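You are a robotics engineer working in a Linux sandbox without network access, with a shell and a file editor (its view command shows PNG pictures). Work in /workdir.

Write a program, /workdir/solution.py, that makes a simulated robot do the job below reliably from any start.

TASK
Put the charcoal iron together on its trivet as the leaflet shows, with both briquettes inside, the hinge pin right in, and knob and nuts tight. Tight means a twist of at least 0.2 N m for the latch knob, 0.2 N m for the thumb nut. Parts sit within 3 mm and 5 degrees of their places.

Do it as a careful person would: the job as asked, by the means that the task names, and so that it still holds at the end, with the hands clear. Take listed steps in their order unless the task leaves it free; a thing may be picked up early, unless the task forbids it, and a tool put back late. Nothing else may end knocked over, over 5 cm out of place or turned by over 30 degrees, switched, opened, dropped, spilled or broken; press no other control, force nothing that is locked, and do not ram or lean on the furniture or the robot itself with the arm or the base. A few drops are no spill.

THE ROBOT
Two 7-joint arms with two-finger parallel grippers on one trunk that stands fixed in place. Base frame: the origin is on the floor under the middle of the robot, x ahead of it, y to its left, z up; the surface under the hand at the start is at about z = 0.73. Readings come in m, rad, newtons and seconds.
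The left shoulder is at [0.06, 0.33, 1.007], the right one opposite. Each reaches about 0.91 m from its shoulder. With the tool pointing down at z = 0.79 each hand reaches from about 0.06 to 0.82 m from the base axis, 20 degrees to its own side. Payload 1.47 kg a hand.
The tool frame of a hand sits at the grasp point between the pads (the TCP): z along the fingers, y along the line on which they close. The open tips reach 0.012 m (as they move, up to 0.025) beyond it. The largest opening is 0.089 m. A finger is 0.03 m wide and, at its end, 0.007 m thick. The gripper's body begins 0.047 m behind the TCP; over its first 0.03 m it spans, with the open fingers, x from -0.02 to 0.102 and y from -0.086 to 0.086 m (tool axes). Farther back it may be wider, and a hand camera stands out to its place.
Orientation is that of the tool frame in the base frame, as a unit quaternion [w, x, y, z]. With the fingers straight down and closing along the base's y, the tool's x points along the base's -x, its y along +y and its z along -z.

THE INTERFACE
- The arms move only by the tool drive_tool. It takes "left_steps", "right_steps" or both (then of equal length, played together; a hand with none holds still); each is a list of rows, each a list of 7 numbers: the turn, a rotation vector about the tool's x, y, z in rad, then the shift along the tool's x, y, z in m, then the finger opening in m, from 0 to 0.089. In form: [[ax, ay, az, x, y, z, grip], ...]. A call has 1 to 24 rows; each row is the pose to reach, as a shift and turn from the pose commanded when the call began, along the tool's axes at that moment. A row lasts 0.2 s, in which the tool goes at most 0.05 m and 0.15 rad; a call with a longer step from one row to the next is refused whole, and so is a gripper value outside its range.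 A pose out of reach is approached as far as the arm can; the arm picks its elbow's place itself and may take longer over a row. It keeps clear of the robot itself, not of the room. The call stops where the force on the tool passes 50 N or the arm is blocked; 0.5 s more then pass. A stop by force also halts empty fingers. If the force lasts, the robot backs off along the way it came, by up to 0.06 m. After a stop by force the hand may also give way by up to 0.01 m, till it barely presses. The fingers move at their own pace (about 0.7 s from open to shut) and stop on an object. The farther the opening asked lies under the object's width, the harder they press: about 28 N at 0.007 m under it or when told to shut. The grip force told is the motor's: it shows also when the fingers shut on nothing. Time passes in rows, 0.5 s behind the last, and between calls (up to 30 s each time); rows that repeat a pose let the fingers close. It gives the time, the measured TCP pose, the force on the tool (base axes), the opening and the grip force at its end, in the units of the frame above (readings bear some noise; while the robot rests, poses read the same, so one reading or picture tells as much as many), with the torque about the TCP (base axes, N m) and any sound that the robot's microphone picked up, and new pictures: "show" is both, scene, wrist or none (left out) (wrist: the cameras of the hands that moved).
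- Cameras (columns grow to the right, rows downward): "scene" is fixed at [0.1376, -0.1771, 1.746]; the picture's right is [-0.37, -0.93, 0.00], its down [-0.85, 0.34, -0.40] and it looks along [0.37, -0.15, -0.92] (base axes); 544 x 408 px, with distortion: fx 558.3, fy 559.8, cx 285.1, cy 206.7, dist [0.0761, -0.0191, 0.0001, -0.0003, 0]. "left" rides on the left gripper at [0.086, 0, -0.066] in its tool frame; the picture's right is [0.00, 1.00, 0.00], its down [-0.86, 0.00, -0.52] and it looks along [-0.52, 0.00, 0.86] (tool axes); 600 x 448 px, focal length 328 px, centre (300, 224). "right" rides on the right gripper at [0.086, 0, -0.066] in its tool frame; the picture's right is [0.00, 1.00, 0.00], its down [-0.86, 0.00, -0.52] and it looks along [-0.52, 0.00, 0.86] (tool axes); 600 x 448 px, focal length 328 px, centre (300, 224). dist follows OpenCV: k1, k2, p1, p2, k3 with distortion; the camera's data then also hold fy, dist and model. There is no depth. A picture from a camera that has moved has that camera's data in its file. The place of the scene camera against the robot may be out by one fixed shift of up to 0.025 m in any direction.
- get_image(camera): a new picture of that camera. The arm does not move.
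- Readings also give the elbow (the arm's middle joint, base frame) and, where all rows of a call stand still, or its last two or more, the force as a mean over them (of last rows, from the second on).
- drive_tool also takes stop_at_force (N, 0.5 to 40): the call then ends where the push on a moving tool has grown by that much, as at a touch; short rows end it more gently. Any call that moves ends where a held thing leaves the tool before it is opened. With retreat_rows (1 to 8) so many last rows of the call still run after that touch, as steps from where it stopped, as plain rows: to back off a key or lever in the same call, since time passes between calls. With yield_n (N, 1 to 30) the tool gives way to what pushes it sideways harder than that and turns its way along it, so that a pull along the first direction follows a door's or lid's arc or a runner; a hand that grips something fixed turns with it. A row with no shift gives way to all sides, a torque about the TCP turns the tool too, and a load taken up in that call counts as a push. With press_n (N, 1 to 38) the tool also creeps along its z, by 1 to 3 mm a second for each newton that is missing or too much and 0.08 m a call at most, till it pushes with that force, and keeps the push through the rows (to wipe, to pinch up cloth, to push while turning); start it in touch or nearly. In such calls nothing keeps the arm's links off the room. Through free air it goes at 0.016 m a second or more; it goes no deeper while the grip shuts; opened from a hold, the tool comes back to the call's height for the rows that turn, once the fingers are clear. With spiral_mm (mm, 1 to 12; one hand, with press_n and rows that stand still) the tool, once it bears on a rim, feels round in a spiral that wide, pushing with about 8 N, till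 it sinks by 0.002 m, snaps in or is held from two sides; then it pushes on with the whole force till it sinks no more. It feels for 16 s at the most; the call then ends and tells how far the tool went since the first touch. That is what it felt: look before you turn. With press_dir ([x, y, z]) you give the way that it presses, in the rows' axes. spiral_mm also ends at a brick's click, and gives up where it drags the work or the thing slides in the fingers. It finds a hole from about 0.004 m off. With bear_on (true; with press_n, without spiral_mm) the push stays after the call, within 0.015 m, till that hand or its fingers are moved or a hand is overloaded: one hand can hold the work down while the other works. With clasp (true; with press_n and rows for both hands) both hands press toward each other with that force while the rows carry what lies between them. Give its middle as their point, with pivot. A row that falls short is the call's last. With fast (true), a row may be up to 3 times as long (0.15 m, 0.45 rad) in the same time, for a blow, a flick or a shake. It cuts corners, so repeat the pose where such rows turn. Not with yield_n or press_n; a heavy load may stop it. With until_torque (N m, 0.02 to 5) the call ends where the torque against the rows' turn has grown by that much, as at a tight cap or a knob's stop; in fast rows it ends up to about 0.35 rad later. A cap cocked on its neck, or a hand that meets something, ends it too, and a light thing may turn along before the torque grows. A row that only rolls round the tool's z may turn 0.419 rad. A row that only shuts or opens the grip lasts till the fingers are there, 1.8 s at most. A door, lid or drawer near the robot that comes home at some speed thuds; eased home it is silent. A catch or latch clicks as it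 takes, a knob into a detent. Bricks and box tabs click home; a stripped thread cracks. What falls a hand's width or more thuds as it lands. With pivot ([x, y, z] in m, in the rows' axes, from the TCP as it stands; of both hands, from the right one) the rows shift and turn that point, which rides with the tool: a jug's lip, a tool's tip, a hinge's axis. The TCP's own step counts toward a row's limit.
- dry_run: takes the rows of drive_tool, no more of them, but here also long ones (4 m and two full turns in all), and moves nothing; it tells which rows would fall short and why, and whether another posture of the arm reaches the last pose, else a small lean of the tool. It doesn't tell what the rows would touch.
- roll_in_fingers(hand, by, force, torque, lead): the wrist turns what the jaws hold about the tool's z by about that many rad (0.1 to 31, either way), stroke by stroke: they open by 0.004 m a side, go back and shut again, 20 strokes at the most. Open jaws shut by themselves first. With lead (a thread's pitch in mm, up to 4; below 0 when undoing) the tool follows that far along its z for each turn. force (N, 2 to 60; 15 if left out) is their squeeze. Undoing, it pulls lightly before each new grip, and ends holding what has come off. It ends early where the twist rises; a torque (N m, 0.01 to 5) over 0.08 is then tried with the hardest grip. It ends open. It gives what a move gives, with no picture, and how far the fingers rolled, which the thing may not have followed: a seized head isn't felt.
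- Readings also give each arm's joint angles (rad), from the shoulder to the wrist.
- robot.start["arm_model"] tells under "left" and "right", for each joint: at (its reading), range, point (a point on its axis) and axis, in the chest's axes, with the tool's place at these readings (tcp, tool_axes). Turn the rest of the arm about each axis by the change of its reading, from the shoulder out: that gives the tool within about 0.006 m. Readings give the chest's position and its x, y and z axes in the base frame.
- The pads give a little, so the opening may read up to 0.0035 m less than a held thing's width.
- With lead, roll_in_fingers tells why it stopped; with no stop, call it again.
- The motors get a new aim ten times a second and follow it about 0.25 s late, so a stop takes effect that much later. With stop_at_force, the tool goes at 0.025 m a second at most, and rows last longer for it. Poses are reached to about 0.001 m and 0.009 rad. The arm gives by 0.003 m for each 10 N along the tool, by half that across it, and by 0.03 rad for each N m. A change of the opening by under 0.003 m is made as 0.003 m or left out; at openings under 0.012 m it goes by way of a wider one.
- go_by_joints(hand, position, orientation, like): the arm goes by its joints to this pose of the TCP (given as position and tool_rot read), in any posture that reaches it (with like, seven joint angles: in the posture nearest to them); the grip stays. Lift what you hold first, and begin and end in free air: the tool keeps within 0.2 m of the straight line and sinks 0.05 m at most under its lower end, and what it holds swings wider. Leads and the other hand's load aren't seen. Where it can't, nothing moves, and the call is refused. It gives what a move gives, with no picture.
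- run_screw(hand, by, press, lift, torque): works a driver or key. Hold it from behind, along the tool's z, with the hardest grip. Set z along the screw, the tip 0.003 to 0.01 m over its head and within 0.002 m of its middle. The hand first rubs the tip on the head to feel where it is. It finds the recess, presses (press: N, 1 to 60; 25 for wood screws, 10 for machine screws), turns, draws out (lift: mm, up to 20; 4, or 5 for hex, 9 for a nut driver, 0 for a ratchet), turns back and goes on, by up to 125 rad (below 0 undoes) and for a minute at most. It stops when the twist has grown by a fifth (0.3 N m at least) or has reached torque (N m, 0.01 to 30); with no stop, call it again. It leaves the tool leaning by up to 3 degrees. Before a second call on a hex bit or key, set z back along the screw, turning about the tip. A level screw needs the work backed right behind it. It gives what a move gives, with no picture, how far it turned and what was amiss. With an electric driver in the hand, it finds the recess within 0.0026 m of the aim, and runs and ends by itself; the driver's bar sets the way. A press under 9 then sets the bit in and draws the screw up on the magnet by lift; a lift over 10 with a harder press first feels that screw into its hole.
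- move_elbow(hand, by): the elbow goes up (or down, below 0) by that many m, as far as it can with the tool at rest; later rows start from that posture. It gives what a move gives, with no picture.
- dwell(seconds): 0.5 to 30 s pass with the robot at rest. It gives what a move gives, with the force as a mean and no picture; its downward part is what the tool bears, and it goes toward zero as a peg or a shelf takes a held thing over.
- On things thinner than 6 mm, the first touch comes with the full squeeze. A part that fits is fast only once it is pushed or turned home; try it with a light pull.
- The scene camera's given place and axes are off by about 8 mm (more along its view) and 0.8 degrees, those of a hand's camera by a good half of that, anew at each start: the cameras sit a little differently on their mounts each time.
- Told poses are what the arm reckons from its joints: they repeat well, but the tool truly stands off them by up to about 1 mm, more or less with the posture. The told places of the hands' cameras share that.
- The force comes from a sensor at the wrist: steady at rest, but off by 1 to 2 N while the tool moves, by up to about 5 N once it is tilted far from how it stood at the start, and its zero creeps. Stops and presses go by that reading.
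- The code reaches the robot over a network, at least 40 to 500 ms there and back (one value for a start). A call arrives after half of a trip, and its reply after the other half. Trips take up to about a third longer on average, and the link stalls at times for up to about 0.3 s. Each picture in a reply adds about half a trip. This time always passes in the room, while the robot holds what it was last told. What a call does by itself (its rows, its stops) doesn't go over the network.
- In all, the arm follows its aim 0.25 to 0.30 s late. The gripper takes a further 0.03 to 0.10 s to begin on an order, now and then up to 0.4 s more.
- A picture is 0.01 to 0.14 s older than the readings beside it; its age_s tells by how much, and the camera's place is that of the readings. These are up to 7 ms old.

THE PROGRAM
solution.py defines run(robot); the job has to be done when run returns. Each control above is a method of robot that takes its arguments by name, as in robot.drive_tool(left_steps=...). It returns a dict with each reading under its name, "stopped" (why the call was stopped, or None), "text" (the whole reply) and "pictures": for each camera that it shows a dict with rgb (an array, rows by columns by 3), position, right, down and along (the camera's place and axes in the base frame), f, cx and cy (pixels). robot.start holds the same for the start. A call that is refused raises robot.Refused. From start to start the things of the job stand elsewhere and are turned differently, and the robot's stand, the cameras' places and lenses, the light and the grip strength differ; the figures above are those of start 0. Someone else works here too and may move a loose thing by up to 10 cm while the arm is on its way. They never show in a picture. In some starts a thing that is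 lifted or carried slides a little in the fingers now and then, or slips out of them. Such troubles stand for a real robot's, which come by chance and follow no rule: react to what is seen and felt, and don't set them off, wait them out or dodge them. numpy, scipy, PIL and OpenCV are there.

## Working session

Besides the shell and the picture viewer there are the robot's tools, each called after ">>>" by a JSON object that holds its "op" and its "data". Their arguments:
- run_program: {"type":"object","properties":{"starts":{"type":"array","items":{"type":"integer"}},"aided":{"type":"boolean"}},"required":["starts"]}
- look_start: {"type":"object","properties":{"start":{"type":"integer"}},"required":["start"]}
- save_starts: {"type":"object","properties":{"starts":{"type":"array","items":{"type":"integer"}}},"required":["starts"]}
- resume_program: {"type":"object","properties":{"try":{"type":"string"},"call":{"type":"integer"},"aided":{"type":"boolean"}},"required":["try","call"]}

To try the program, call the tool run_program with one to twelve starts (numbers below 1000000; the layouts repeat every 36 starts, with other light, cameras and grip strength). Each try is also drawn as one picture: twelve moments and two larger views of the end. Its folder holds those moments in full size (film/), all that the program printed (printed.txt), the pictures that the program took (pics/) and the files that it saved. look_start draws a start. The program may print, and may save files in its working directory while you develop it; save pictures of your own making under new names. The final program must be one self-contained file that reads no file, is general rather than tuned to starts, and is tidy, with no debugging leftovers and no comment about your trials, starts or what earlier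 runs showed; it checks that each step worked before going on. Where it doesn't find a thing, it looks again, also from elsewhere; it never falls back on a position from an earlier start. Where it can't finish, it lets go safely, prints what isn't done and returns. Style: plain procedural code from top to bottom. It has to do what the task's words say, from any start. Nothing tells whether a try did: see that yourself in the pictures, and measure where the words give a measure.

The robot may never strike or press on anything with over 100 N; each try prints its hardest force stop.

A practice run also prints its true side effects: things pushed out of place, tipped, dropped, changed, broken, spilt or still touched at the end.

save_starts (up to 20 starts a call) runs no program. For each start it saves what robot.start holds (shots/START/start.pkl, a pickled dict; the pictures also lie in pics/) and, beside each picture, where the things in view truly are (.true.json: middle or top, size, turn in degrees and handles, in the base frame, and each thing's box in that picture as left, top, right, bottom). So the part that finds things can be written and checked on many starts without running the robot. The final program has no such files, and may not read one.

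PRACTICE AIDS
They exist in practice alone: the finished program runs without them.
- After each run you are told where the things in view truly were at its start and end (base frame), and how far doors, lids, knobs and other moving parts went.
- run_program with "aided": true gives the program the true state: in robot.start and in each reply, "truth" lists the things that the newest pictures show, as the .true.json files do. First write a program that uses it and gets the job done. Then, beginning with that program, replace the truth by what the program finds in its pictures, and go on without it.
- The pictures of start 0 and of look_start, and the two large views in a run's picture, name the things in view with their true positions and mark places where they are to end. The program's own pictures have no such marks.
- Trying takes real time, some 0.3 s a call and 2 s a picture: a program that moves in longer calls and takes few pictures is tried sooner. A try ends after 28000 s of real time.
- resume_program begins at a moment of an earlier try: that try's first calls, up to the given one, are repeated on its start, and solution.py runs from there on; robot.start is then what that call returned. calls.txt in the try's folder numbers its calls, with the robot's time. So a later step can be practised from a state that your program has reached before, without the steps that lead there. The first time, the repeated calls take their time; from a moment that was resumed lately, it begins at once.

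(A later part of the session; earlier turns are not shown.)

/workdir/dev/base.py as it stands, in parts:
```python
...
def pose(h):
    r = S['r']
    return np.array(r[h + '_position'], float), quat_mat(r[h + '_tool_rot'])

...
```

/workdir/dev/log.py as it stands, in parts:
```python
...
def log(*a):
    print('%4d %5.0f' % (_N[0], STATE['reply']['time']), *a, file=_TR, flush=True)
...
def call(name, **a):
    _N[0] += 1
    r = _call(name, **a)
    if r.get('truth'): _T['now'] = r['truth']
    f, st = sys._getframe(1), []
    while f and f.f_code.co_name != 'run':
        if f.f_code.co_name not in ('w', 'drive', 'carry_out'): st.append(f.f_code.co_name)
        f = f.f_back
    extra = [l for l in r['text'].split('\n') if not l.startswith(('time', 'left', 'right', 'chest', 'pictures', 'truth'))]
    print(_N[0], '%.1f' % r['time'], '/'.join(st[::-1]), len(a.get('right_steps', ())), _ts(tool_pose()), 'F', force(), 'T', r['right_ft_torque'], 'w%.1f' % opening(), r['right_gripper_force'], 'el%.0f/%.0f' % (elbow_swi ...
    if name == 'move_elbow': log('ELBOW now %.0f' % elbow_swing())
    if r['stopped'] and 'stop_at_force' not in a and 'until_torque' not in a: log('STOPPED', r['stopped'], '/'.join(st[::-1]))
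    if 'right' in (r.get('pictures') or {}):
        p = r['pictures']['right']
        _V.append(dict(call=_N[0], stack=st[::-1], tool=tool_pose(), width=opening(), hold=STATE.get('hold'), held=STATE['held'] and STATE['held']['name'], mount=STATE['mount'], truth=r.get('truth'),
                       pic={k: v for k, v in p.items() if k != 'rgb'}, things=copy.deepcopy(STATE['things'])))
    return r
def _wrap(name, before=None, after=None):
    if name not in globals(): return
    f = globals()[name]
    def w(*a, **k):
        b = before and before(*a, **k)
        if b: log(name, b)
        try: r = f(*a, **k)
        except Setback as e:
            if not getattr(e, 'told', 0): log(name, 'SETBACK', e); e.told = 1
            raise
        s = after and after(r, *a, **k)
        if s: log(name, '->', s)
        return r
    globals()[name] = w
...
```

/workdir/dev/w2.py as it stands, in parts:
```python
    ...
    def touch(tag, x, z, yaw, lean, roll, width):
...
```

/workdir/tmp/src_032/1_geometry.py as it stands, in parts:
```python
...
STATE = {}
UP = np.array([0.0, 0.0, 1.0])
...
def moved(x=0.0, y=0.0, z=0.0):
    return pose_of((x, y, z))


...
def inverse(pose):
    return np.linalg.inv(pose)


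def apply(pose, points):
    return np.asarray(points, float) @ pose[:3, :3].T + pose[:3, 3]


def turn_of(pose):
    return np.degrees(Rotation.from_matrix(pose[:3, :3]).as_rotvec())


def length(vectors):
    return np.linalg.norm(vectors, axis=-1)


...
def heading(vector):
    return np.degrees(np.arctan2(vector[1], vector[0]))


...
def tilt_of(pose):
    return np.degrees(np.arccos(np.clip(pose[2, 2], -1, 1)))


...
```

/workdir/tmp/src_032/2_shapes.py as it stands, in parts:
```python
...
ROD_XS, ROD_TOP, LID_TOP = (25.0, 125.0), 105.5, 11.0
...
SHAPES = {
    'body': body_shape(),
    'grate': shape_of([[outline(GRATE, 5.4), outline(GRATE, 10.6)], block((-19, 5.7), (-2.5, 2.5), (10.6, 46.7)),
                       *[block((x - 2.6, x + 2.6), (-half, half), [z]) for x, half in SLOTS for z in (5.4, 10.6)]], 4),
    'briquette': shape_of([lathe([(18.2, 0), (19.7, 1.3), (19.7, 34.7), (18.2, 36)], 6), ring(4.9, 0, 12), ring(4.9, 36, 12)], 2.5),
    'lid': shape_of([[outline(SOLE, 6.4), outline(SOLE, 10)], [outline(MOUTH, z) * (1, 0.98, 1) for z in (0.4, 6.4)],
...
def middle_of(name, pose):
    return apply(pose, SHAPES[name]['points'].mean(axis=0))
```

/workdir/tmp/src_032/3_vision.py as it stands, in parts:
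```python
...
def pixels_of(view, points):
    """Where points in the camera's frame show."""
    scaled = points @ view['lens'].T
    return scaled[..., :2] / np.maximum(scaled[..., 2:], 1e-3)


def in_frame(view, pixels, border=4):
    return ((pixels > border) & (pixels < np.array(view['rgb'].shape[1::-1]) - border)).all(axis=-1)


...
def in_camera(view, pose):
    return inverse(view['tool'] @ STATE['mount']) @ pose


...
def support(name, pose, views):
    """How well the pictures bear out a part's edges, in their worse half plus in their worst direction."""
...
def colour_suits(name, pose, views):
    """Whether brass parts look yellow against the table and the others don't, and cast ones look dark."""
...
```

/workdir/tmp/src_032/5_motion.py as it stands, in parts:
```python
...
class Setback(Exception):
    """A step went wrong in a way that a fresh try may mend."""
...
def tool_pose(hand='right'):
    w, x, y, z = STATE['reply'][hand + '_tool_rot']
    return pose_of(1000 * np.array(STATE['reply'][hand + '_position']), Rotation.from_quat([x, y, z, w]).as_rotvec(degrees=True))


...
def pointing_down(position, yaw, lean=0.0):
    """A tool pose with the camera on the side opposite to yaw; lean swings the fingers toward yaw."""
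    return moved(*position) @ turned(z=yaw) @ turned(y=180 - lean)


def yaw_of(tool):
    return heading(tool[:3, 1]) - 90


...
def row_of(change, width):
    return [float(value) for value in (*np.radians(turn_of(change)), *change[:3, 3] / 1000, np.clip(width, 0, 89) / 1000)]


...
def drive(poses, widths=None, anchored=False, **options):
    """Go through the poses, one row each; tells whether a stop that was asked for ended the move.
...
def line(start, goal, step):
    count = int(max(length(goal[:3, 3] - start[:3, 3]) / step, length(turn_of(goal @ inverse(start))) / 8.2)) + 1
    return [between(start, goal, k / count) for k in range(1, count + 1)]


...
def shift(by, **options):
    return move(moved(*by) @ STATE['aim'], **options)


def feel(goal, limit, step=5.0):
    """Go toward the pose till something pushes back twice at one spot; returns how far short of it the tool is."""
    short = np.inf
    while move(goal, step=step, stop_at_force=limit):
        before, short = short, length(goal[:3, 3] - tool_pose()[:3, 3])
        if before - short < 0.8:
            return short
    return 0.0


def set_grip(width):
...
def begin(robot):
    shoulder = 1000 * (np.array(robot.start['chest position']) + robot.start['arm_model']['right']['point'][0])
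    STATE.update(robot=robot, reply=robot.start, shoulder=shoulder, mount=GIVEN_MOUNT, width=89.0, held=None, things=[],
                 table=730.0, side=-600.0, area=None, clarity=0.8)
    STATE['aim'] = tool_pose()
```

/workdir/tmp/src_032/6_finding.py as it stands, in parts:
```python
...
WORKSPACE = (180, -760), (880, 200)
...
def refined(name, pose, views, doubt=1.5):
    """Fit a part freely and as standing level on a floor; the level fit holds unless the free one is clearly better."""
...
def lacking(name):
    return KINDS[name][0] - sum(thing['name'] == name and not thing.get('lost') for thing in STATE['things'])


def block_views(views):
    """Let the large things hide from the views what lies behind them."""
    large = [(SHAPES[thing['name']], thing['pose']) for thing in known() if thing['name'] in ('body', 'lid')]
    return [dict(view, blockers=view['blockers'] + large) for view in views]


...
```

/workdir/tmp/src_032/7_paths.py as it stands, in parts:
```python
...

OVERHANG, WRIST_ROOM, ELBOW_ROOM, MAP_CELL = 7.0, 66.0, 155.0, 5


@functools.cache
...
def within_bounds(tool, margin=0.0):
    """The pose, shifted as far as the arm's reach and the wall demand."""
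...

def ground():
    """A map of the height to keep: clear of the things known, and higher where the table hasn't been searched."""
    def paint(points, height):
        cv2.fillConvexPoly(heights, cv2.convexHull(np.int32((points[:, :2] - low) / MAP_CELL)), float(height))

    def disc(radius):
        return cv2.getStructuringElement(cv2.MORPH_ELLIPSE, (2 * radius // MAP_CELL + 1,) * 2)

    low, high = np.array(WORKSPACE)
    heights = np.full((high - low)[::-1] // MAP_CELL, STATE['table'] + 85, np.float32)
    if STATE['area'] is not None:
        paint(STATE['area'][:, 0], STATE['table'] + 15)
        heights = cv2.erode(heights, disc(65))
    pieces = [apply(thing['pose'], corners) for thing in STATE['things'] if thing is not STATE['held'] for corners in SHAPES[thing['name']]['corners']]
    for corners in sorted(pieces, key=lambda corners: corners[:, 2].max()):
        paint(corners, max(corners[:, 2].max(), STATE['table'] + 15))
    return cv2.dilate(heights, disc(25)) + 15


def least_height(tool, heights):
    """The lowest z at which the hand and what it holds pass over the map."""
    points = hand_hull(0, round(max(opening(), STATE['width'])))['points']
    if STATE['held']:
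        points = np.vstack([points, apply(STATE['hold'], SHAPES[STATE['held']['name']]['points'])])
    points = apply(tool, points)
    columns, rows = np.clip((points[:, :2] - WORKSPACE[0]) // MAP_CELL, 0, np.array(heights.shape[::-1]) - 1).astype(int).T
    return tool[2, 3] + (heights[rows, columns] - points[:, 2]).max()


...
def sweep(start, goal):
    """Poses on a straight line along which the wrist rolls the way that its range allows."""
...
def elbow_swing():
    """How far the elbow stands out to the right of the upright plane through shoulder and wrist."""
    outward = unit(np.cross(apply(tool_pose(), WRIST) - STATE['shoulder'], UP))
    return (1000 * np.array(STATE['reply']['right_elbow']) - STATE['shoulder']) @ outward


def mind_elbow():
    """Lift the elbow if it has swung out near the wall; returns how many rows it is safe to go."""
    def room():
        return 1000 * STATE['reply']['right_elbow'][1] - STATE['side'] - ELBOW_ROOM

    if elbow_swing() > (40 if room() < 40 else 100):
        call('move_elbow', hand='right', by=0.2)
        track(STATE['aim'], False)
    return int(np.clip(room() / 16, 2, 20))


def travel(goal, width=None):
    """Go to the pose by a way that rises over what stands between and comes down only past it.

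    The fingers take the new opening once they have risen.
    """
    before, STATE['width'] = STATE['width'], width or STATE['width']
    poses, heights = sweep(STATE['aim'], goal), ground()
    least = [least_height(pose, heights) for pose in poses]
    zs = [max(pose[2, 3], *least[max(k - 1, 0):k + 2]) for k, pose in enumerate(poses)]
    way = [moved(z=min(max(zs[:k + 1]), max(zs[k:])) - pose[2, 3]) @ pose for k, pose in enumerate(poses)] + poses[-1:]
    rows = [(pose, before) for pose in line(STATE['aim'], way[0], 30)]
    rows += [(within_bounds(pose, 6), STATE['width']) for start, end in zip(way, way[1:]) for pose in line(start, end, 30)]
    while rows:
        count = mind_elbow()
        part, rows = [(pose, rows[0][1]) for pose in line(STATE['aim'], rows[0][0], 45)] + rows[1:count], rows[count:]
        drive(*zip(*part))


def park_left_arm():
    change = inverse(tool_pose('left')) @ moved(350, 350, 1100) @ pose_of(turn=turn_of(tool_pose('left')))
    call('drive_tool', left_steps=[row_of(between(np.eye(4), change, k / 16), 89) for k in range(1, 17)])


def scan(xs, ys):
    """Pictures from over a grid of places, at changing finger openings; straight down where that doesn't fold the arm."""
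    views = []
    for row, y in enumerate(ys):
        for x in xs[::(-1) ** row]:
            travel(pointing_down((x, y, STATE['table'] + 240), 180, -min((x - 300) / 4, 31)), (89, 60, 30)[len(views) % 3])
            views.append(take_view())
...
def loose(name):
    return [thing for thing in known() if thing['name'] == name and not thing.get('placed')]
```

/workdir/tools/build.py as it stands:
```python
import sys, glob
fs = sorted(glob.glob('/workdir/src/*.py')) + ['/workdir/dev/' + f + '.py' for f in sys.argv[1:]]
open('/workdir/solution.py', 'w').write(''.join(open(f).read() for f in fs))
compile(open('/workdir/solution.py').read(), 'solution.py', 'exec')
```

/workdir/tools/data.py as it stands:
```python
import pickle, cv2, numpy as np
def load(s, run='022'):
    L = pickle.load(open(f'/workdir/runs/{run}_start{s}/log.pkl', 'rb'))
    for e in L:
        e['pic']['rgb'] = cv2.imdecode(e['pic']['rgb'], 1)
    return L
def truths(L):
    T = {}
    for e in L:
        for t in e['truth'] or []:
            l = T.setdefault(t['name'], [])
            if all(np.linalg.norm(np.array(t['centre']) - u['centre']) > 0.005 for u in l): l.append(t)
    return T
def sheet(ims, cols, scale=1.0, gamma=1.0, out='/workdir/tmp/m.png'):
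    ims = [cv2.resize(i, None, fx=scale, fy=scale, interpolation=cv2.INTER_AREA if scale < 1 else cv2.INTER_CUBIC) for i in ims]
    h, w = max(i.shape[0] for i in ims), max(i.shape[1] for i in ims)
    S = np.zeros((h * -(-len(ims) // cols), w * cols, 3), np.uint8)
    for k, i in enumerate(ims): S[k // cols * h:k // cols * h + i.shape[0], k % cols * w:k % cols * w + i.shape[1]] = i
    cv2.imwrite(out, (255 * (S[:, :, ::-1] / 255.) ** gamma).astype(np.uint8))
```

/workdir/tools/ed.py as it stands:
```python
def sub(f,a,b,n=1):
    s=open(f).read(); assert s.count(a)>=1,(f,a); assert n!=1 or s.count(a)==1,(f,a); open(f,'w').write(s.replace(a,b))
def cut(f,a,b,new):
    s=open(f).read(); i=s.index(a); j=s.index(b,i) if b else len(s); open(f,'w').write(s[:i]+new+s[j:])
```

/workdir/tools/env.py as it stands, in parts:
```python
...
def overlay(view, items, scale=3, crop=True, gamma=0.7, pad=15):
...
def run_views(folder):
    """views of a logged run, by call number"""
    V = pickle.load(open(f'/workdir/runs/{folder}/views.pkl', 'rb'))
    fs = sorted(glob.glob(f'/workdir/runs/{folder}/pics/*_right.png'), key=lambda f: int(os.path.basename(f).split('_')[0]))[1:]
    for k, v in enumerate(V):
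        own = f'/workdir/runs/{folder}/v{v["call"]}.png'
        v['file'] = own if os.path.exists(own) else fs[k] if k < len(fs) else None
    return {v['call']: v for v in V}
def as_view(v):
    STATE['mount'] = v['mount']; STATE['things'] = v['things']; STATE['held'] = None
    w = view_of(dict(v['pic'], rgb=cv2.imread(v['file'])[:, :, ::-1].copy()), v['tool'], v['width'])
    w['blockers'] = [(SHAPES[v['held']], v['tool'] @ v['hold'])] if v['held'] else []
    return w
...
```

View /workdir/runs/033_start5/film.png

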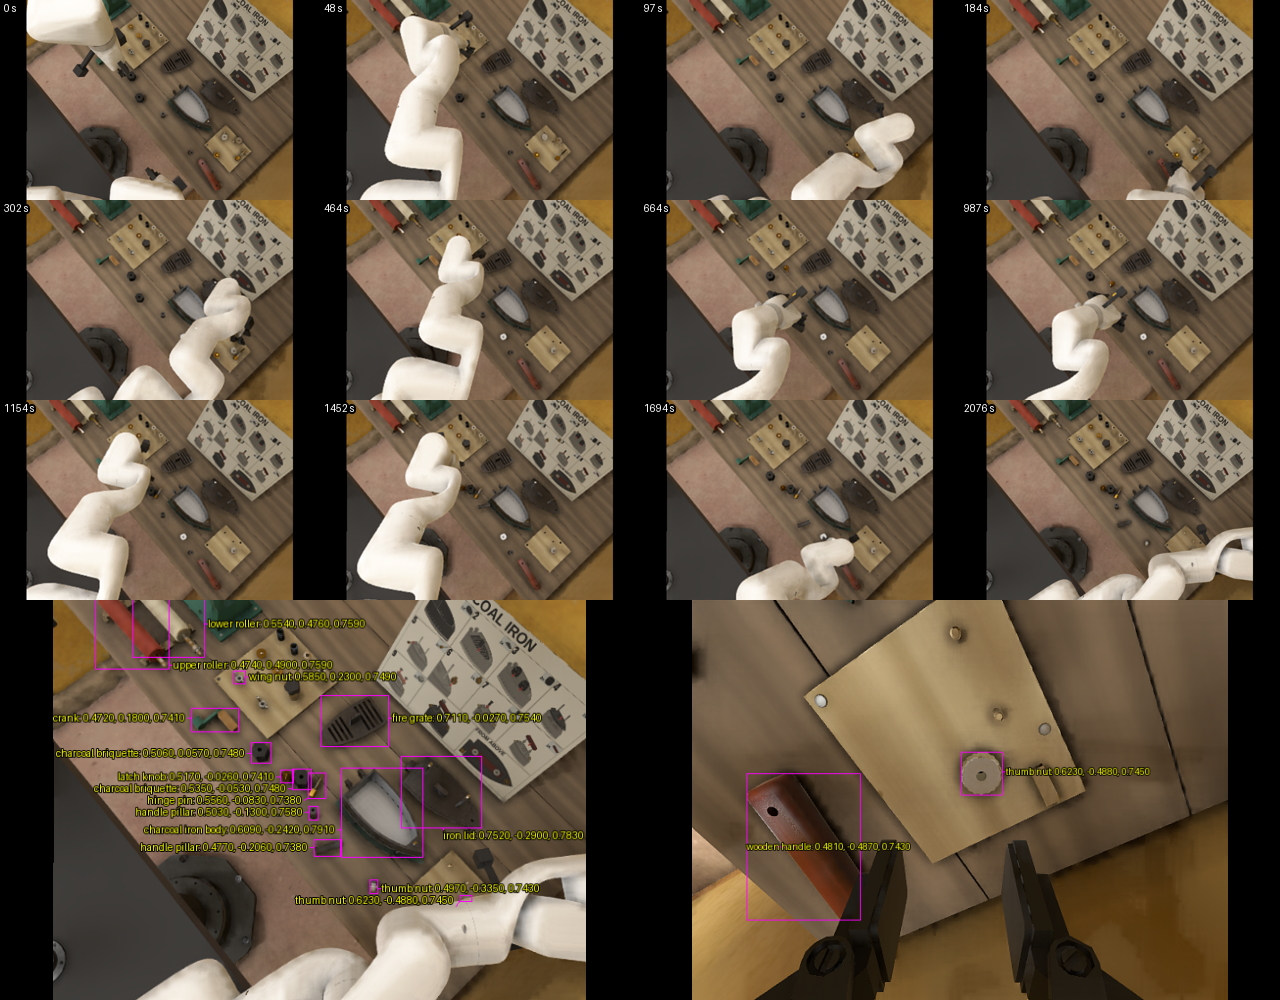

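```bash
cd /workdir && sed -n '811,918p' runs/033_start5/moves.txt | sed 's/_awk\///; s/fetch\///; s/ F \[.*\] w/ w/' | cut -c1-130 | grep -v 'take_view' | awk 'NR>12' | head -70; python3 - <<'E'
import pickle
s=pickle.load(open('/workdir/shots/0/start.pkl','rb'))
m=s['arm_model']['right']
for k in m: print(k, m[k])
E
```

```text
827 1744.5 set_down/let_go/set_grip 3 [ 503.8 -329.9  757.2] y150.0 t0.6 w40.6 0.1 el-61/335 
828 1745.9 set_down/let_go/back_off/move 4 [ 504.1 -330.4  802.5] y150.0 t0.5 w40.6 0.1 el-45/319 
829 1751.4 _turn_over/approach/travel 8 [ 571.3 -327.7  878.4] y135.2 t24.9 w40.6 0.0 el-64/315 
831 1754.1 _turn_over/approach/travel 5 [ 528.  -355.3  840.9] y134.9 t25.1 w40.6 0.0 el-72/314 
833 1758.3 _turn_over/approach/feel/move 11 [ 512.5 -340.8  795.2] y134.8 t25.2 w40.6 0.0 el-76/321 
835 1760.5 _turn_over/approach/move 2 [ 510.4 -337.1  788.5] y134.3 t25.1 w40.6 0.1 el-77/323 
836 1763.6 _turn_over/approach/feel/move 12 [ 501.3 -327.4  759.3] y134.3 t24.9 w40.6 0.0 el-80/328 
837 1765.1 _turn_over/pick_up/set_grip 3 [ 501.3 -327.4  759.4] y134.3 t24.9 w26.1 28.0 el-80/328 
838 1767.0 _turn_over/pick_up/feel/move 6 [ 500.9 -327.7  778.9] y134.3 t24.9 w26.1 28.2 el-76/325 
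839 1769.8 _turn_over/travel 10 [ 489.6 -315.7  814.7] y134.3 t44.7 w26.1 28.1 el-169/470 
840 1771.5 _turn_over/travel 4 [ 486.3 -314.   770. ] y134.3 t59.7 w26.1 28.1 el-245/556 
841 1774.8 _turn_over/feel/move 13 [ 487.5 -312.9  758.2] y134.3 t59.7 w26.1 28.0 el-246/560 
842 1776.3 _turn_over/let_go/set_grip 3 [ 486.6 -313.6  758.3] y134.3 t59.7 w40.2 0.0 el-246/560 
843 1778.0 _turn_over/let_go/back_off/move 5 [ 459.6 -285.6  781.2] y134.3 t59.7 w40.2 0.1 el-239/541 
844 1781.7 _turn_over/search/scan/travel 15 [ 409.3 -414.9  969.2] y179.8 t27.3 w88.5 0.0 el-89/360 
846 1784.8 _turn_over/search/scan/travel 7 [ 519.8 -414.5  970. ] y180.2 t30.7 w59.7 0.0 el-41/296 
848 1787.7 _turn_over/search/scan/travel 6 [ 518.7 -334.4  969.5] y180.2 t31.1 w29.6 0.1 el-67/340 
850 1790.8 _turn_over/search/scan/travel 7 [ 408.9 -334.9  968.7] y179.9 t27.5 w88.9 0.1 el-115/389 
852 1793.6 _turn_over/search/scan/travel 6 [ 408.9 -254.8  968.7] y180.1 t27.4 w60.1 0.1 el-160/430 
854 1797.0 _turn_over/search/scan/travel 8 [ 519.2 -255.   968.7] y180.1 t31.0 w30.0 0.1 el-115/404 
856 1829.6 search/scan/travel 5 [ 569.  -244.9  968.8] y180.1 t30.9 w88.5 0.0 el-116/416 
858 1832.8 search/scan/travel 7 [ 678.1 -244.8  969.2] y180.0 t31.0 w59.7 0.1 el-90/401 
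860 1835.7 search/scan/travel 6 [ 679.1 -165.3  969.3] y180.0 t31.0 w29.6 0.1 el-77/426 
862 1838.9 search/scan/travel 8 [ 568.6 -164.8  968.6] y180.1 t31.0 w88.9 0.0 el-127/453 
864 1841.8 search/scan/travel 6 [568.8 -84.6 969.7] y180.1 t31.0 w60.1 0.1 el-131/492 
866 1844.9 search/scan/travel 7 [659.8 -85.3 969.2] y179.9 t31.1 w30.0 0.1 el-70/463 
868 1870.8 search/scan/travel 19 [ 498.4 -427.8  969.2] y180.1 t31.0 w88.5 0.0 el-197/424 
869 1872.0 search/scan/travel 2 [ 489.7 -446.8  969.4] y180.1 t31.0 w88.5 0.1 el-194/411 
871 1875.2 search/scan/travel 8 [ 604.9 -447.3  969.8] y179.9 t30.9 w59.7 0.1 el-152/367 
873 1878.6 search/scan/travel 8 [ 720.  -447.5  969.5] y180.1 t31.2 w29.6 0.0 el-35/248 
875 1881.3 search/scan/travel 5 [ 720.7 -362.   970.2] y179.8 t31.0 w88.9 0.0 el-62/320 
876 1882.7 search/scan/travel 4 [ 720.5 -297.5  969.4] y179.9 t31.0 w88.9 0.0 el-64/354 
878 1886.0 search/scan/travel 8 [ 605.  -296.9  969. ] y179.9 t31.1 w60.1 0.0 el-166/454 
880 1889.5 search/scan/travel 8 [ 490.2 -298.   968.8] y179.9 t31.0 w30.0 0.0 el-211/496 
882 1892.9 search/scan/travel 9 [ 490.3 -146.7  968.7] y180.1 t31.0 w88.5 0.0 el-209/542 
884 1896.2 search/scan/travel 8 [ 605.3 -147.1  969.1] y180.1 t31.0 w59.7 0.0 el-152/504 
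886 1899.5 search/scan/travel 8 [ 702.6 -147.3  968.4] y180.0 t31.3 w29.6 0.1 el-38/404 
888 1902.1 search/scan/travel 9 [ 702.5 -144.5  968.7] y180.0 t31.4 w88.9 0.0 el-35/402 
890 1904.9 search/scan/travel 11 [661.8 -84.9 968.3] y180.6 t31.4 w60.1 0.0 el-69/463 
892 1908.8 search/scan/travel 11 [491.1   3.6 969.8] y179.6 t30.9 w30.0 0.0 el-153/559 
894 1938.1 search/scan/travel 20 [ 444.7 -377.3  969. ] y179.8 t31.0 w88.9 0.1 el-205/463 
896 1941.3 search/scan/travel 8 [ 560.3 -377.1  968.6] y179.8 t31.0 w59.7 0.0 el-172/426 
898 1944.8 search/scan/travel 8 [ 675.8 -376.9  968.7] y180.3 t30.9 w29.6 0.1 el-112/363 
900 1948.5 search/scan/travel 9 [ 675.2 -227.1  969.6] y179.9 t30.9 w88.9 0.1 el-109/431 
902 1951.8 search/scan/travel 8 [ 560.3 -227.1  969.3] y180.1 t30.9 w60.1 0.1 el-179/490 
904 1955.1 search/scan/travel 8 [ 445.7 -227.   969.1] y180.0 t31.3 w30.0 0.0 el-222/517 
906 1958.7 search/scan/travel 9 [444.4 -77.  968.4] y180.0 t31.3 w88.9 0.1 el-208/548 
908 1961.9 search/scan/travel 8 [560.1 -77.1 968.5] y180.0 t31.1 w60.1 0.0 el-156/529 
910 1964.8 search/scan/travel 8 [652.4 -75.7 968.2] y180.3 t30.9 w30.0 0.0 el-70/469 
912 1967.6 search/scan/travel 9 [652.9 -74.6 967.9] y180.4 t30.9 w88.5 0.1 el-69/468 
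914 1970.3 search/scan/travel 10 [648.4 -68.  968.1] y180.9 t30.9 w59.7 0.0 el-72/473 
916 1973.4 search/scan/travel 14 [557.9  -5.4 966.9] y180.6 t31.2 w29.6 0.0 el-122/539 
918 2002.8 approach/travel 20 [ 610.2 -398.   890.4] y188.7 t2.9 w39.8 0.0 el-65/303 
at [-0.9053, -0.91595, 0.34523, 2.58309, 0.27349, 1.4495, 2.41746]
range [[-3.05433, 3.05433], [-2.02458, 2.05949], [-3.05433, 3.05433], [-0.05236, 3.15905], [-3.05433, 3.05433], [-1.65806, 3.10669], [-3.05433, 3.05433]]
point [[0.06, -0.33, 0.0], [0.06, -0.33, 0.0], [-0.0835, -0.1472, 0.1784], [-0.0509, -0.1599, 0.2176], [0.2245, -0.3753, 0.2503], [0.2245, -0.3753, 0.2503], [0.2814, -0.4257, 0.1533]]
axis [[0.0, 0.0, 1.0], [0.7867, 0.6174, 0.0], [-0.4897, 0.624, 0.609], [0.613, 0.7431, -0.2684], [0.7438, -0.6573, -0.1209], [0.6622, 0.7493, -0.0003], [-0.0001, -0.0003, -1.0]]
slides [False, False, False, False, False, False, False]
tcp [0.2814, -0.4257, 0.0035]
tool_axes [[-1.0, -0.0004, 0.0001], [-0.0004, 1.0, -0.0003], [-0.0001, -0.0003, -1.0]]
```

```bash
cd /workdir && cat dev/kin.py; grep -h -o 'row [0-9]* *.*short[^|]*' runs/033_start[25]/moves.txt | head -5; grep -h 'joint\|reach' runs/033_start[25]/moves.txt | cut -c1-300 | head
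```

```text
def fk(h, q):
    m = S['model'][h]
    R, p = np.eye(3), np.zeros(3)
    pts, axes = [], []
    for a, c, d in zip(np.array(m['axis']), np.array(m['point']), np.asarray(q) - m['at']):
        pts.append(R @ c + p); axes.append(R @ a)
        Q = Rot.from_rotvec(a / np.linalg.norm(a) * d).as_matrix()
        p = p + R @ (c - Q @ c); R = R @ Q
    o = S['chest']
    return R @ m['tcp'] + p + o, R @ np.array(m['tool_axes']).T, np.array(pts) + o, np.array(axes)

def ik(h, p, R, q0):
    lim = np.array(S['model'][h]['range'])
    q = np.array(q0, float)
    for _ in range(120):
        t, T, pts, axes = fk(h, q)
        e = np.r_[p - t, 0.3 * Rot.from_matrix(R @ T.T).as_rotvec()]
        J = np.vstack([np.cross(axes, t - pts).T, 0.3 * axes.T])
        Ji = J.T @ np.linalg.inv(J @ J.T + 4e-4 * np.eye(6))
        pull = np.array([0, 0, -q[2], 0, -q[4], 0, 0]) * 0.2
        dq = Ji @ e + (np.eye(7) - np.linalg.pinv(J) @ J) @ pull
        q = np.clip(q + dq * min(1, 0.3 / (abs(dq).max() + 1e-9)), lim[:, 0] + 0.05, lim[:, 1] - 0.05)
        if np.linalg.norm(e) < 2e-4 and abs(dq).max() < 2e-3: break
    return q, np.linalg.norm(e)

def go(h, p, R):
    best = None
    for q7 in (-2, 0, 2):
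        o = np.array(p) - np.array(S['model'][h]['point'][0])
        az = np.arctan2(o[1], o[0]) * S['model'][h]['axis'][0][2]
        q, e = ik(h, np.array(p), R, [az, 0.1, 0, 1.5, 0, 1.4, q7])
        if best is None or e + 1e-4 * abs(q[6]) < best[0]: best = e + 1e-4 * abs(q[6]), q, e
    if best[2] > 2e-3: print('IK fails', p, best[2]); return None
    x, y, z, w = Rot.from_matrix(R).as_quat()
    try:
        return call('go_by_joints', hand=h, position=[float(v) for v in p], orientation=[w, x, y, z], like=[float(v) for v in best[1]])
    except S['robot'].Refused as e:
        print('refused', e)
```

```bash
cd /workdir && ls runs/033_start5/pics | tail -3; cat runs/033_start5/pics/$(ls runs/033_start5/pics | grep -v true | grep json | tail -1) | head -c 600; echo; cat > dev/x1.py <<'E'

np.set_printoptions(suppress=True, linewidth=200, precision=1)
def run(robot):
    begin(robot)
    def show(tag): print(tag, np.degrees(STATE['reply']['right_joint angles']), tool_pose()[:3, 3], '%.1f %.1f' % (yaw_of(tool_pose()), 180 - tilt_of(tool_pose())), 1000 * np.array(STATE['reply']['right_elbow']))
    show('start')
    r = robot.dry_run(right_steps=[row_of(inverse(STATE['aim']) @ pointing_down((560, -360, 790), 204), 20)])
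    print(r['text'][:600])
    r = robot.dry_run(right_steps=[row_of(inverse(STATE['aim']) @ pointing_down((612, -360, 900), 180), 20)])
    print(r['text'][:600])
E
python3 tools/build.py x1
```

```text
996_right.png
998_right.json
998_right.png
{"position": [0.6741, -0.4943, 1.0702], "right": [0.0016, -1.0, -0.0023], "down": [-1.0, -0.0016, 0.0007], "along": [-0.0007, 0.0023, -1.0], "f": 328.3, "cx": 300.0, "cy": 224.0, "age_s": 0.119}
```

>>> {"op": "resume_program", "data": {"try": "runs/033_start2", "call": 262, "aided": true}}

```text
start 2: the program ran to its end; ended at 532 s after 2 calls; force stops 2, the hardest at 72 N; side effects: ci nut0 is still touched; picture: runs/034_start2/film.png
truly, at the start (base frame, m): fire grate middle [0.64, -0.01, 0.754], turned 82.0 degrees; charcoal briquette middle [0.361, -0.158, 0.748], turned -179.0 degrees; charcoal briquette middle [0.525, -0.001, 0.748], turned -69.0 degrees; iron lid middle [0.65, -0.22, 0.783], turned -104.0 degrees; hinge pin middle [0.538, -0.52, 0.746], turned -90.0 degrees; handle pillar middle [0.406, -0.142, 0.758], turned -23.0 degrees; handle pillar middle [0.668, -0.494, 0.758], turned -47.0 degrees; wooden handle middle [0.377, -0.332, 0.743], turned -79.0 degrees; latch knob middle [0.403, -0.523, 0.745], turned -35.0 degrees; thumb nut middle [0.53, -0.446, 0.745], turned 118.0 degrees; thumb nut middle [0.675, -0.37, 0.737], turned 24.0 degrees; pressure screw middle [0.555, 0.115, 0.767], turned -90.0 degrees; charcoal iron body middle [0.51, -0.243, 0.791], turned -90.0 degrees; wing nut middle [0.485, 0.145, 0.749], turned -90.0 degrees; crank middle [0.372, 0.18, 0.741], turned 0.0 degrees; spacer tube middle [0.63, 0.1, 0.764], turned -90.0 degrees
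truly, at the end (base frame, m): fire grate middle [0.64, -0.01, 0.754], turned 82.0 degrees; charcoal briquette middle [0.395, -0.213, 0.748], turned -89.0 degrees; charcoal briquette middle [0.544, -0.015, 0.748], turned -60.0 degrees; iron lid middle [0.65, -0.22, 0.783], turned -104.0 degrees; hinge pin middle [0.546, -0.065, 0.738], turned -90.0 degrees; handle pillar middle [0.469, -0.09, 0.758], turned -87.0 degrees; handle pillar middle [0.644, -0.44, 0.758], turned -46.0 degrees; wooden handle middle [0.377, -0.4, 0.743], turned -79.0 degrees; latch knob middle [0.403, -0.523, 0.745], turned -35.0 degrees; thumb nut middle [0.622, -0.356, 0.771], turned -175.0 degrees; thumb nut middle [0.675, -0.37, 0.737], turned 24.0 degrees; charcoal iron body middle [0.511, -0.243, 0.791], turned -90.0 degrees; leaflet middle [0.872, -0.196, 0.863], turned -91.0 degrees; upper roller middle [0.374, 0.49, 0.759], turned -180.0 degrees; lower roller middle [0.454, 0.476, 0.759], turned -180.0 degrees; wing nut middle [0.485, 0.23, 0.749], turned -90.0 degrees
start [   5.9   81.8  -56.1   24.2 -128.5  -88.6  142.1] [ 612.5 -360.1  790.8] -155.9 5.7 [ 357.1 -343.  1019.8]
every row is in reach
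every row is in reach
```

```bash
cd /workdir && python3 - <<'E'
import sys; sys.path.insert(0,'tools')
from ed import *
f='src/7_paths.py'
sub(f,"OVERHANG, WRIST_ROOM, ELBOW_ROOM, MAP_CELL = 7.0, 66.0, 155.0, 5\n","""OVERHANG, WRIST_ROOM, ELBOW_ROOM, MAP_CELL = 7.0, 66.0, 155.0, 5
HOME, USUAL_POSTURE = (420, -130, 1060), [0.5, 0.0, 0.0, 1.5, 0.0, 1.5, 0.0]
""")
cut(f,'def ground():','def least_height','''def ground():
    """A map of the height to keep: clear of the things known, and of any loose part wherever it may stand."""
    low, high = np.array(WORKSPACE)
    floor = STATE['table'] + (ROD_TOP if loose('lid') or lacking('lid') else 80)
    heights = np.full((high - low)[::-1] // MAP_CELL, floor, np.float32)
    pieces = [apply(thing['pose'], corners) for thing in STATE['things'] if thing is not STATE['held'] for corners in SHAPES[thing['name']]['corners']]
    for corners in sorted(pieces, key=lambda corners: corners[:, 2].max()):
        cv2.fillConvexPoly(heights, cv2.convexHull(np.int32((corners[:, :2] - low) / MAP_CELL)), float(max(corners[:, 2].max(), floor)))
    return cv2.dilate(heights, cv2.getStructuringElement(cv2.MORPH_ELLIPSE, (11, 11))) + 15


''')
cut(f,'def mind_elbow():','def park_left_arm','''def mind_elbow():
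    """Lift the elbow if it has swung out near the wall; returns how many rows it is safe to go."""
    def room():
        return 1000 * STATE['reply']['right_elbow'][1] - STATE['side'] - ELBOW_ROOM

    if elbow_swing() > (40 if room() < 40 else 100):
        call('move_elbow', hand='right', by=0.2)
        track(STATE['aim'], False)
    return int(np.clip(room() / 16, 2, 20 if tilt_of(tool_pose()) > 145 else 5))


def wrist_flipped():
    """Whether the wrist has turned over, as it may after the tool has lain in line with the forearm."""
    return abs(STATE['reply']['right_joint angles'][4]) > 1.75 and tilt_of(tool_pose()) > 145


def restore_posture():
    """Take the arm back to its usual posture, high up and far from the wall."""
    shift((HOME[2] - STATE['aim'][2, 3]) * UP)
    shift(HOME - STATE['aim'][:3, 3])
    call('go_by_joints', hand='right', position=[value / 1000 for value in HOME], orientation=[0.0, 1.0, 0.0, 0.0], like=USUAL_POSTURE)
    STATE['aim'] = tool_pose()


def way_over(goal, width):
    """Rows that rise over what stands between and end above the pose; the fingers take the opening once they have risen."""
    before, STATE['width'] = STATE['width'], width
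    poses, heights = sweep(STATE['aim'], goal), ground()
    least = [least_height(pose, heights) for pose in poses]
    zs = [max(pose[2, 3], *least[max(k - 1, 0):k + 2]) for k, pose in enumerate(poses)]
    way = [moved(z=min(max(zs[:k + 1]), max(zs[k:])) - pose[2, 3]) @ pose for k, pose in enumerate(poses)]
    STATE['width'] = before
    return ([(pose, before) for pose in line(STATE['aim'], way[0], 30)]
            + [(within_bounds(pose, 6), width) for start, end in zip(way, way[1:]) for pose in line(start, end, 30)])


def travel(goal, width=None):
    """Go to the pose over the top of everything, then come down to it ready to stop at a touch."""
    width = STATE['width'] if width is None else width
    rows, restored = way_over(goal, width), False
    while rows:
        count = mind_elbow()
        part, rows = [(pose, rows[0][1]) for pose in line(STATE['aim'], rows[0][0], 45)] + rows[1:count], rows[count:]
        drive(*zip(*part))
        if wrist_flipped() and not restored:
            restore_posture()
            rows, restored = way_over(goal, width), True
    goal = within_bounds(goal, 6)
    if STATE['aim'][2, 3] > goal[2, 3] + 1 and feel(goal, 7):
        shift(30 * UP)
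        raise Setback('the hand met something on its way down')


''')
f='src/5_motion.py'
sub(f,"""            return short
    return 0.0
""","""            return short
    short = length(goal[:3, 3] - tool_pose()[:3, 3])
    return short if short > 4 else 0.0
""")
sub('dev/log.py',"'el%.0f/%.0f' % (elbow_swing(), 1000 * r['right_elbow'][1] - max(STATE['side'], -999)),","'el%.0f/%.0f' % (elbow_swing(), 1000 * r['right_elbow'][1] - max(STATE['side'], -999)), 'j' + ','.join('%.0f' % v for v in np.degrees(r['right_joint angles'])),")
sub('dev/log.py',"    if name == 'move_elbow': log(","    if name == 'go_by_joints': log('RESTORED', np.degrees(r['right_joint angles']))\n    if 'leant' in r['text']: log('LEANT', '|'.join(extra)[:100])\n    if name == 'move_elbow': log(")
sub('dev/log.py',"def _wrap(name,","""_track = track
def track(aim, anchored):
    e = inverse(aim) @ tool_pose()
    if not STATE['reply']['stopped'] and (length(e[:3, 3]) > 4 or length(turn_of(e)) > 2.5): log('ASTRAY', e[:3, 3], turn_of(e), np.degrees(STATE['reply']['right_joint angles']))
    _track(aim, anchored)
def _wrap(name,""")
E
python3 - <<'E'
exec(open('/workdir/tools/env.py').read())
print(Rotation.from_matrix(pointing_down((0,0,0),180)[:3,:3]).as_quat())
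V=run_views('033_start5')
for c,v in V.items():
    if 195<c<420 and 'scan' in v['stack'] and v['file']:
        w=as_view(v); pins=[t for t in v['things'] if t['name']=='pin']; tr=[t for t in v['truth'] if t['name']=='hinge pin']
        if tr: print(c, pins[0].get('lost'), '%.2f'%pins[0]['score'], middle_of('pin',pins[0]['pose']).round(), 'h%.0f'%heading(pins[0]['pose'][:3,0]), tr[0]['centre'], tr[0]['yaw'], tr[0]['tilt'])
E
```

```text
[ 1. -0. -0. -0.]
245 False 0.83 [553. -80. 737.] h0 [0.556, -0.08, 0.738] -90.0 90
248 False 0.83 [553. -80. 737.] h0 [0.556, -0.08, 0.738] -90.0 90
250 False 0.83 [553. -80. 737.] h0 [0.556, -0.08, 0.738] -90.0 90
252 False 0.83 [553. -80. 737.] h0 [0.556, -0.08, 0.738] -90.0 90
254 False 0.83 [553. -80. 737.] h0 [0.556, -0.08, 0.738] -90.0 90
256 False 0.83 [553. -80. 737.] h0 [0.556, -0.08, 0.738] -90.0 90
271 False 0.83 [554. -80. 737.] h1 [0.556, -0.08, 0.738] -90.0 90
273 False 0.83 [554. -80. 737.] h1 [0.556, -0.08, 0.738] -90.0 90
275 False 0.83 [554. -80. 737.] h1 [0.556, -0.08, 0.738] -90.0 90
277 False 0.83 [554. -80. 737.] h1 [0.556, -0.08, 0.738] -90.0 90
279 False 0.83 [554. -80. 737.] h1 [0.556, -0.08, 0.738] -90.0 90
281 False 0.83 [554. -80. 737.] h1 [0.556, -0.08, 0.738] -90.0 90
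285 True 0.83 [554. -80. 737.] h1 [0.556, -0.08, 0.738] -90.0 90
288 True 0.83 [554. -80. 737.] h1 [0.556, -0.08, 0.738] -90.0 90
291 True 0.83 [554. -80. 737.] h1 [0.556, -0.08, 0.738] -90.0 90
294 True 0.83 [554. -80. 737.] h1 [0.556, -0.08, 0.738] -90.0 90
296 True 0.83 [554. -80. 737.] h1 [0.556, -0.08, 0.738] -90.0 90
299 True 0.83 [554. -80. 737.] h1 [0.556, -0.08, 0.738] -90.0 90
303 True 0.83 [554. -80. 737.] h1 [0.556, -0.08, 0.738] -90.0 90
306 True 0.83 [554. -80. 737.] h1 [0.556, -0.08, 0.738] -90.0 90
308 True 0.83 [554. -80. 737.] h1 [0.556, -0.08, 0.738] -90.0 90
310 True 0.83 [554. -80. 737.] h1 [0.556, -0.08, 0.738] -90.0 90
312 True 0.83 [554. -80. 737.] h1 [0.556, -0.08, 0.738] -90.0 90
314 True 0.83 [554. -80. 737.] h1 [0.556, -0.08, 0.738] -90.0 90
322 True 0.83 [554. -80. 737.] h1 [0.556, -0.08, 0.738] -90.0 90
325 True 0.83 [554. -80. 737.] h1 [0.556, -0.08, 0.738] -90.0 90
328 True 0.83 [554. -80. 737.] h1 [0.556, -0.08, 0.738] -90.0 90
331 True 0.83 [554. -80. 737.] h1 [0.556, -0.08, 0.738] -90.0 90
333 True 0.83 [554. -80. 737.] h1 [0.556, -0.08, 0.738] -90.0 90
336 True 0.83 [554. -80. 737.] h1 [0.556, -0.08, 0.738] -90.0 90
339 True 0.83 [554. -80. 737.] h1 [0.556, -0.08, 0.738] -90.0 90
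342 True 0.83 [554. -80. 737.] h1 [0.556, -0.08, 0.738] -90.0 90
344 True 0.83 [554. -80. 737.] h1 [0.556, -0.08, 0.738] -90.0 90
346 True 0.83 [554. -80. 737.] h1 [0.556, -0.08, 0.738] -90.0 90
348 True 0.83 [554. -80. 737.] h1 [0.556, -0.08, 0.738] -90.0 90
350 True 0.83 [554. -80. 737.] h1 [0.556, -0.08, 0.738] -90.0 90
```

```bash
cd /workdir && cat > tmp/t2.py <<'E'
exec(open('/workdir/tools/env.py').read())
V=run_views('033_start5'); st=None
STATE.update(table=728.9,clarity=1.0)
calls=[271,273,275,277,279,281,291,294,303,306]
W=[as_view(V[c]) for c in calls]
STATE['table colour']=np.median(np.vstack([v['rgb'][:280:4,::4].reshape(-1,3) for v in W]),axis=0)
pin=[t for t in V[271]['things'] if t['name']=='pin'][0]; P=pin['pose']; print(P)
ims=[]
for c,w in zip(calls,W):
    px=pixels_of(w,middle_of('pin',in_camera(w,P))).astype(int)
    print(c,px,'%.2f'%support('pin',P,[w]),colour_suits('pin',P,[w]))
    if in_frame(w,px,45):
        a=cv2.resize(w['rgb'][px[1]-45:px[1]+45,px[0]-45:px[0]+45],None,fx=3,fy=3,interpolation=cv2.INTER_CUBIC)
        o=overlay(w,[(SHAPES['pin'],in_camera(w,P))],3,False,1.0)[3*(px[1]-45):3*(px[1]+45),3*(px[0]-45):3*(px[0]+45)]
        ims.append(np.vstack([a,o]))
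p,s=refined('pin',P,block_views(W[:6])); print(s,p, support('pin',p,W[:6]),colour_suits('pin',p,W[:6]), apply(p, SHAPES['pin']['points'])[:, 2].min())
cv2.imwrite('tmp/a.png',np.hstack(ims[:5])[:,:,::-1])
E
OMP_NUM_THREADS=1 python3 tmp/t2.py
```

```text
[[  1.    -0.01  -0.   540.95]
 [  0.01   1.    -0.   -79.77]
 [  0.     0.     1.   737.2 ]
 [  0.     0.     0.     1.  ]]
271 [278 192] 0.65 True
273 [278 301] 0.67 True
275 [357 302] 0.00 False
277 [359 193] 0.69 True
279 [439 193] 0.50 False
281 [438 303] 0.67 True
291 [-66 426] 0.00 False
294 [ 80 425] 0.00 False
303 [229 199] 0.65 True
306 [229 314] 0.41 False
0.3729310777835877 [[  1.    -0.01  -0.   541.1 ]
 [  0.01   1.    -0.   -79.61]
 [  0.     0.     1.   736.64]
 [  0.     0.     0.     1.  ]] 0.7299990094912958 False 728.7633168766475
```

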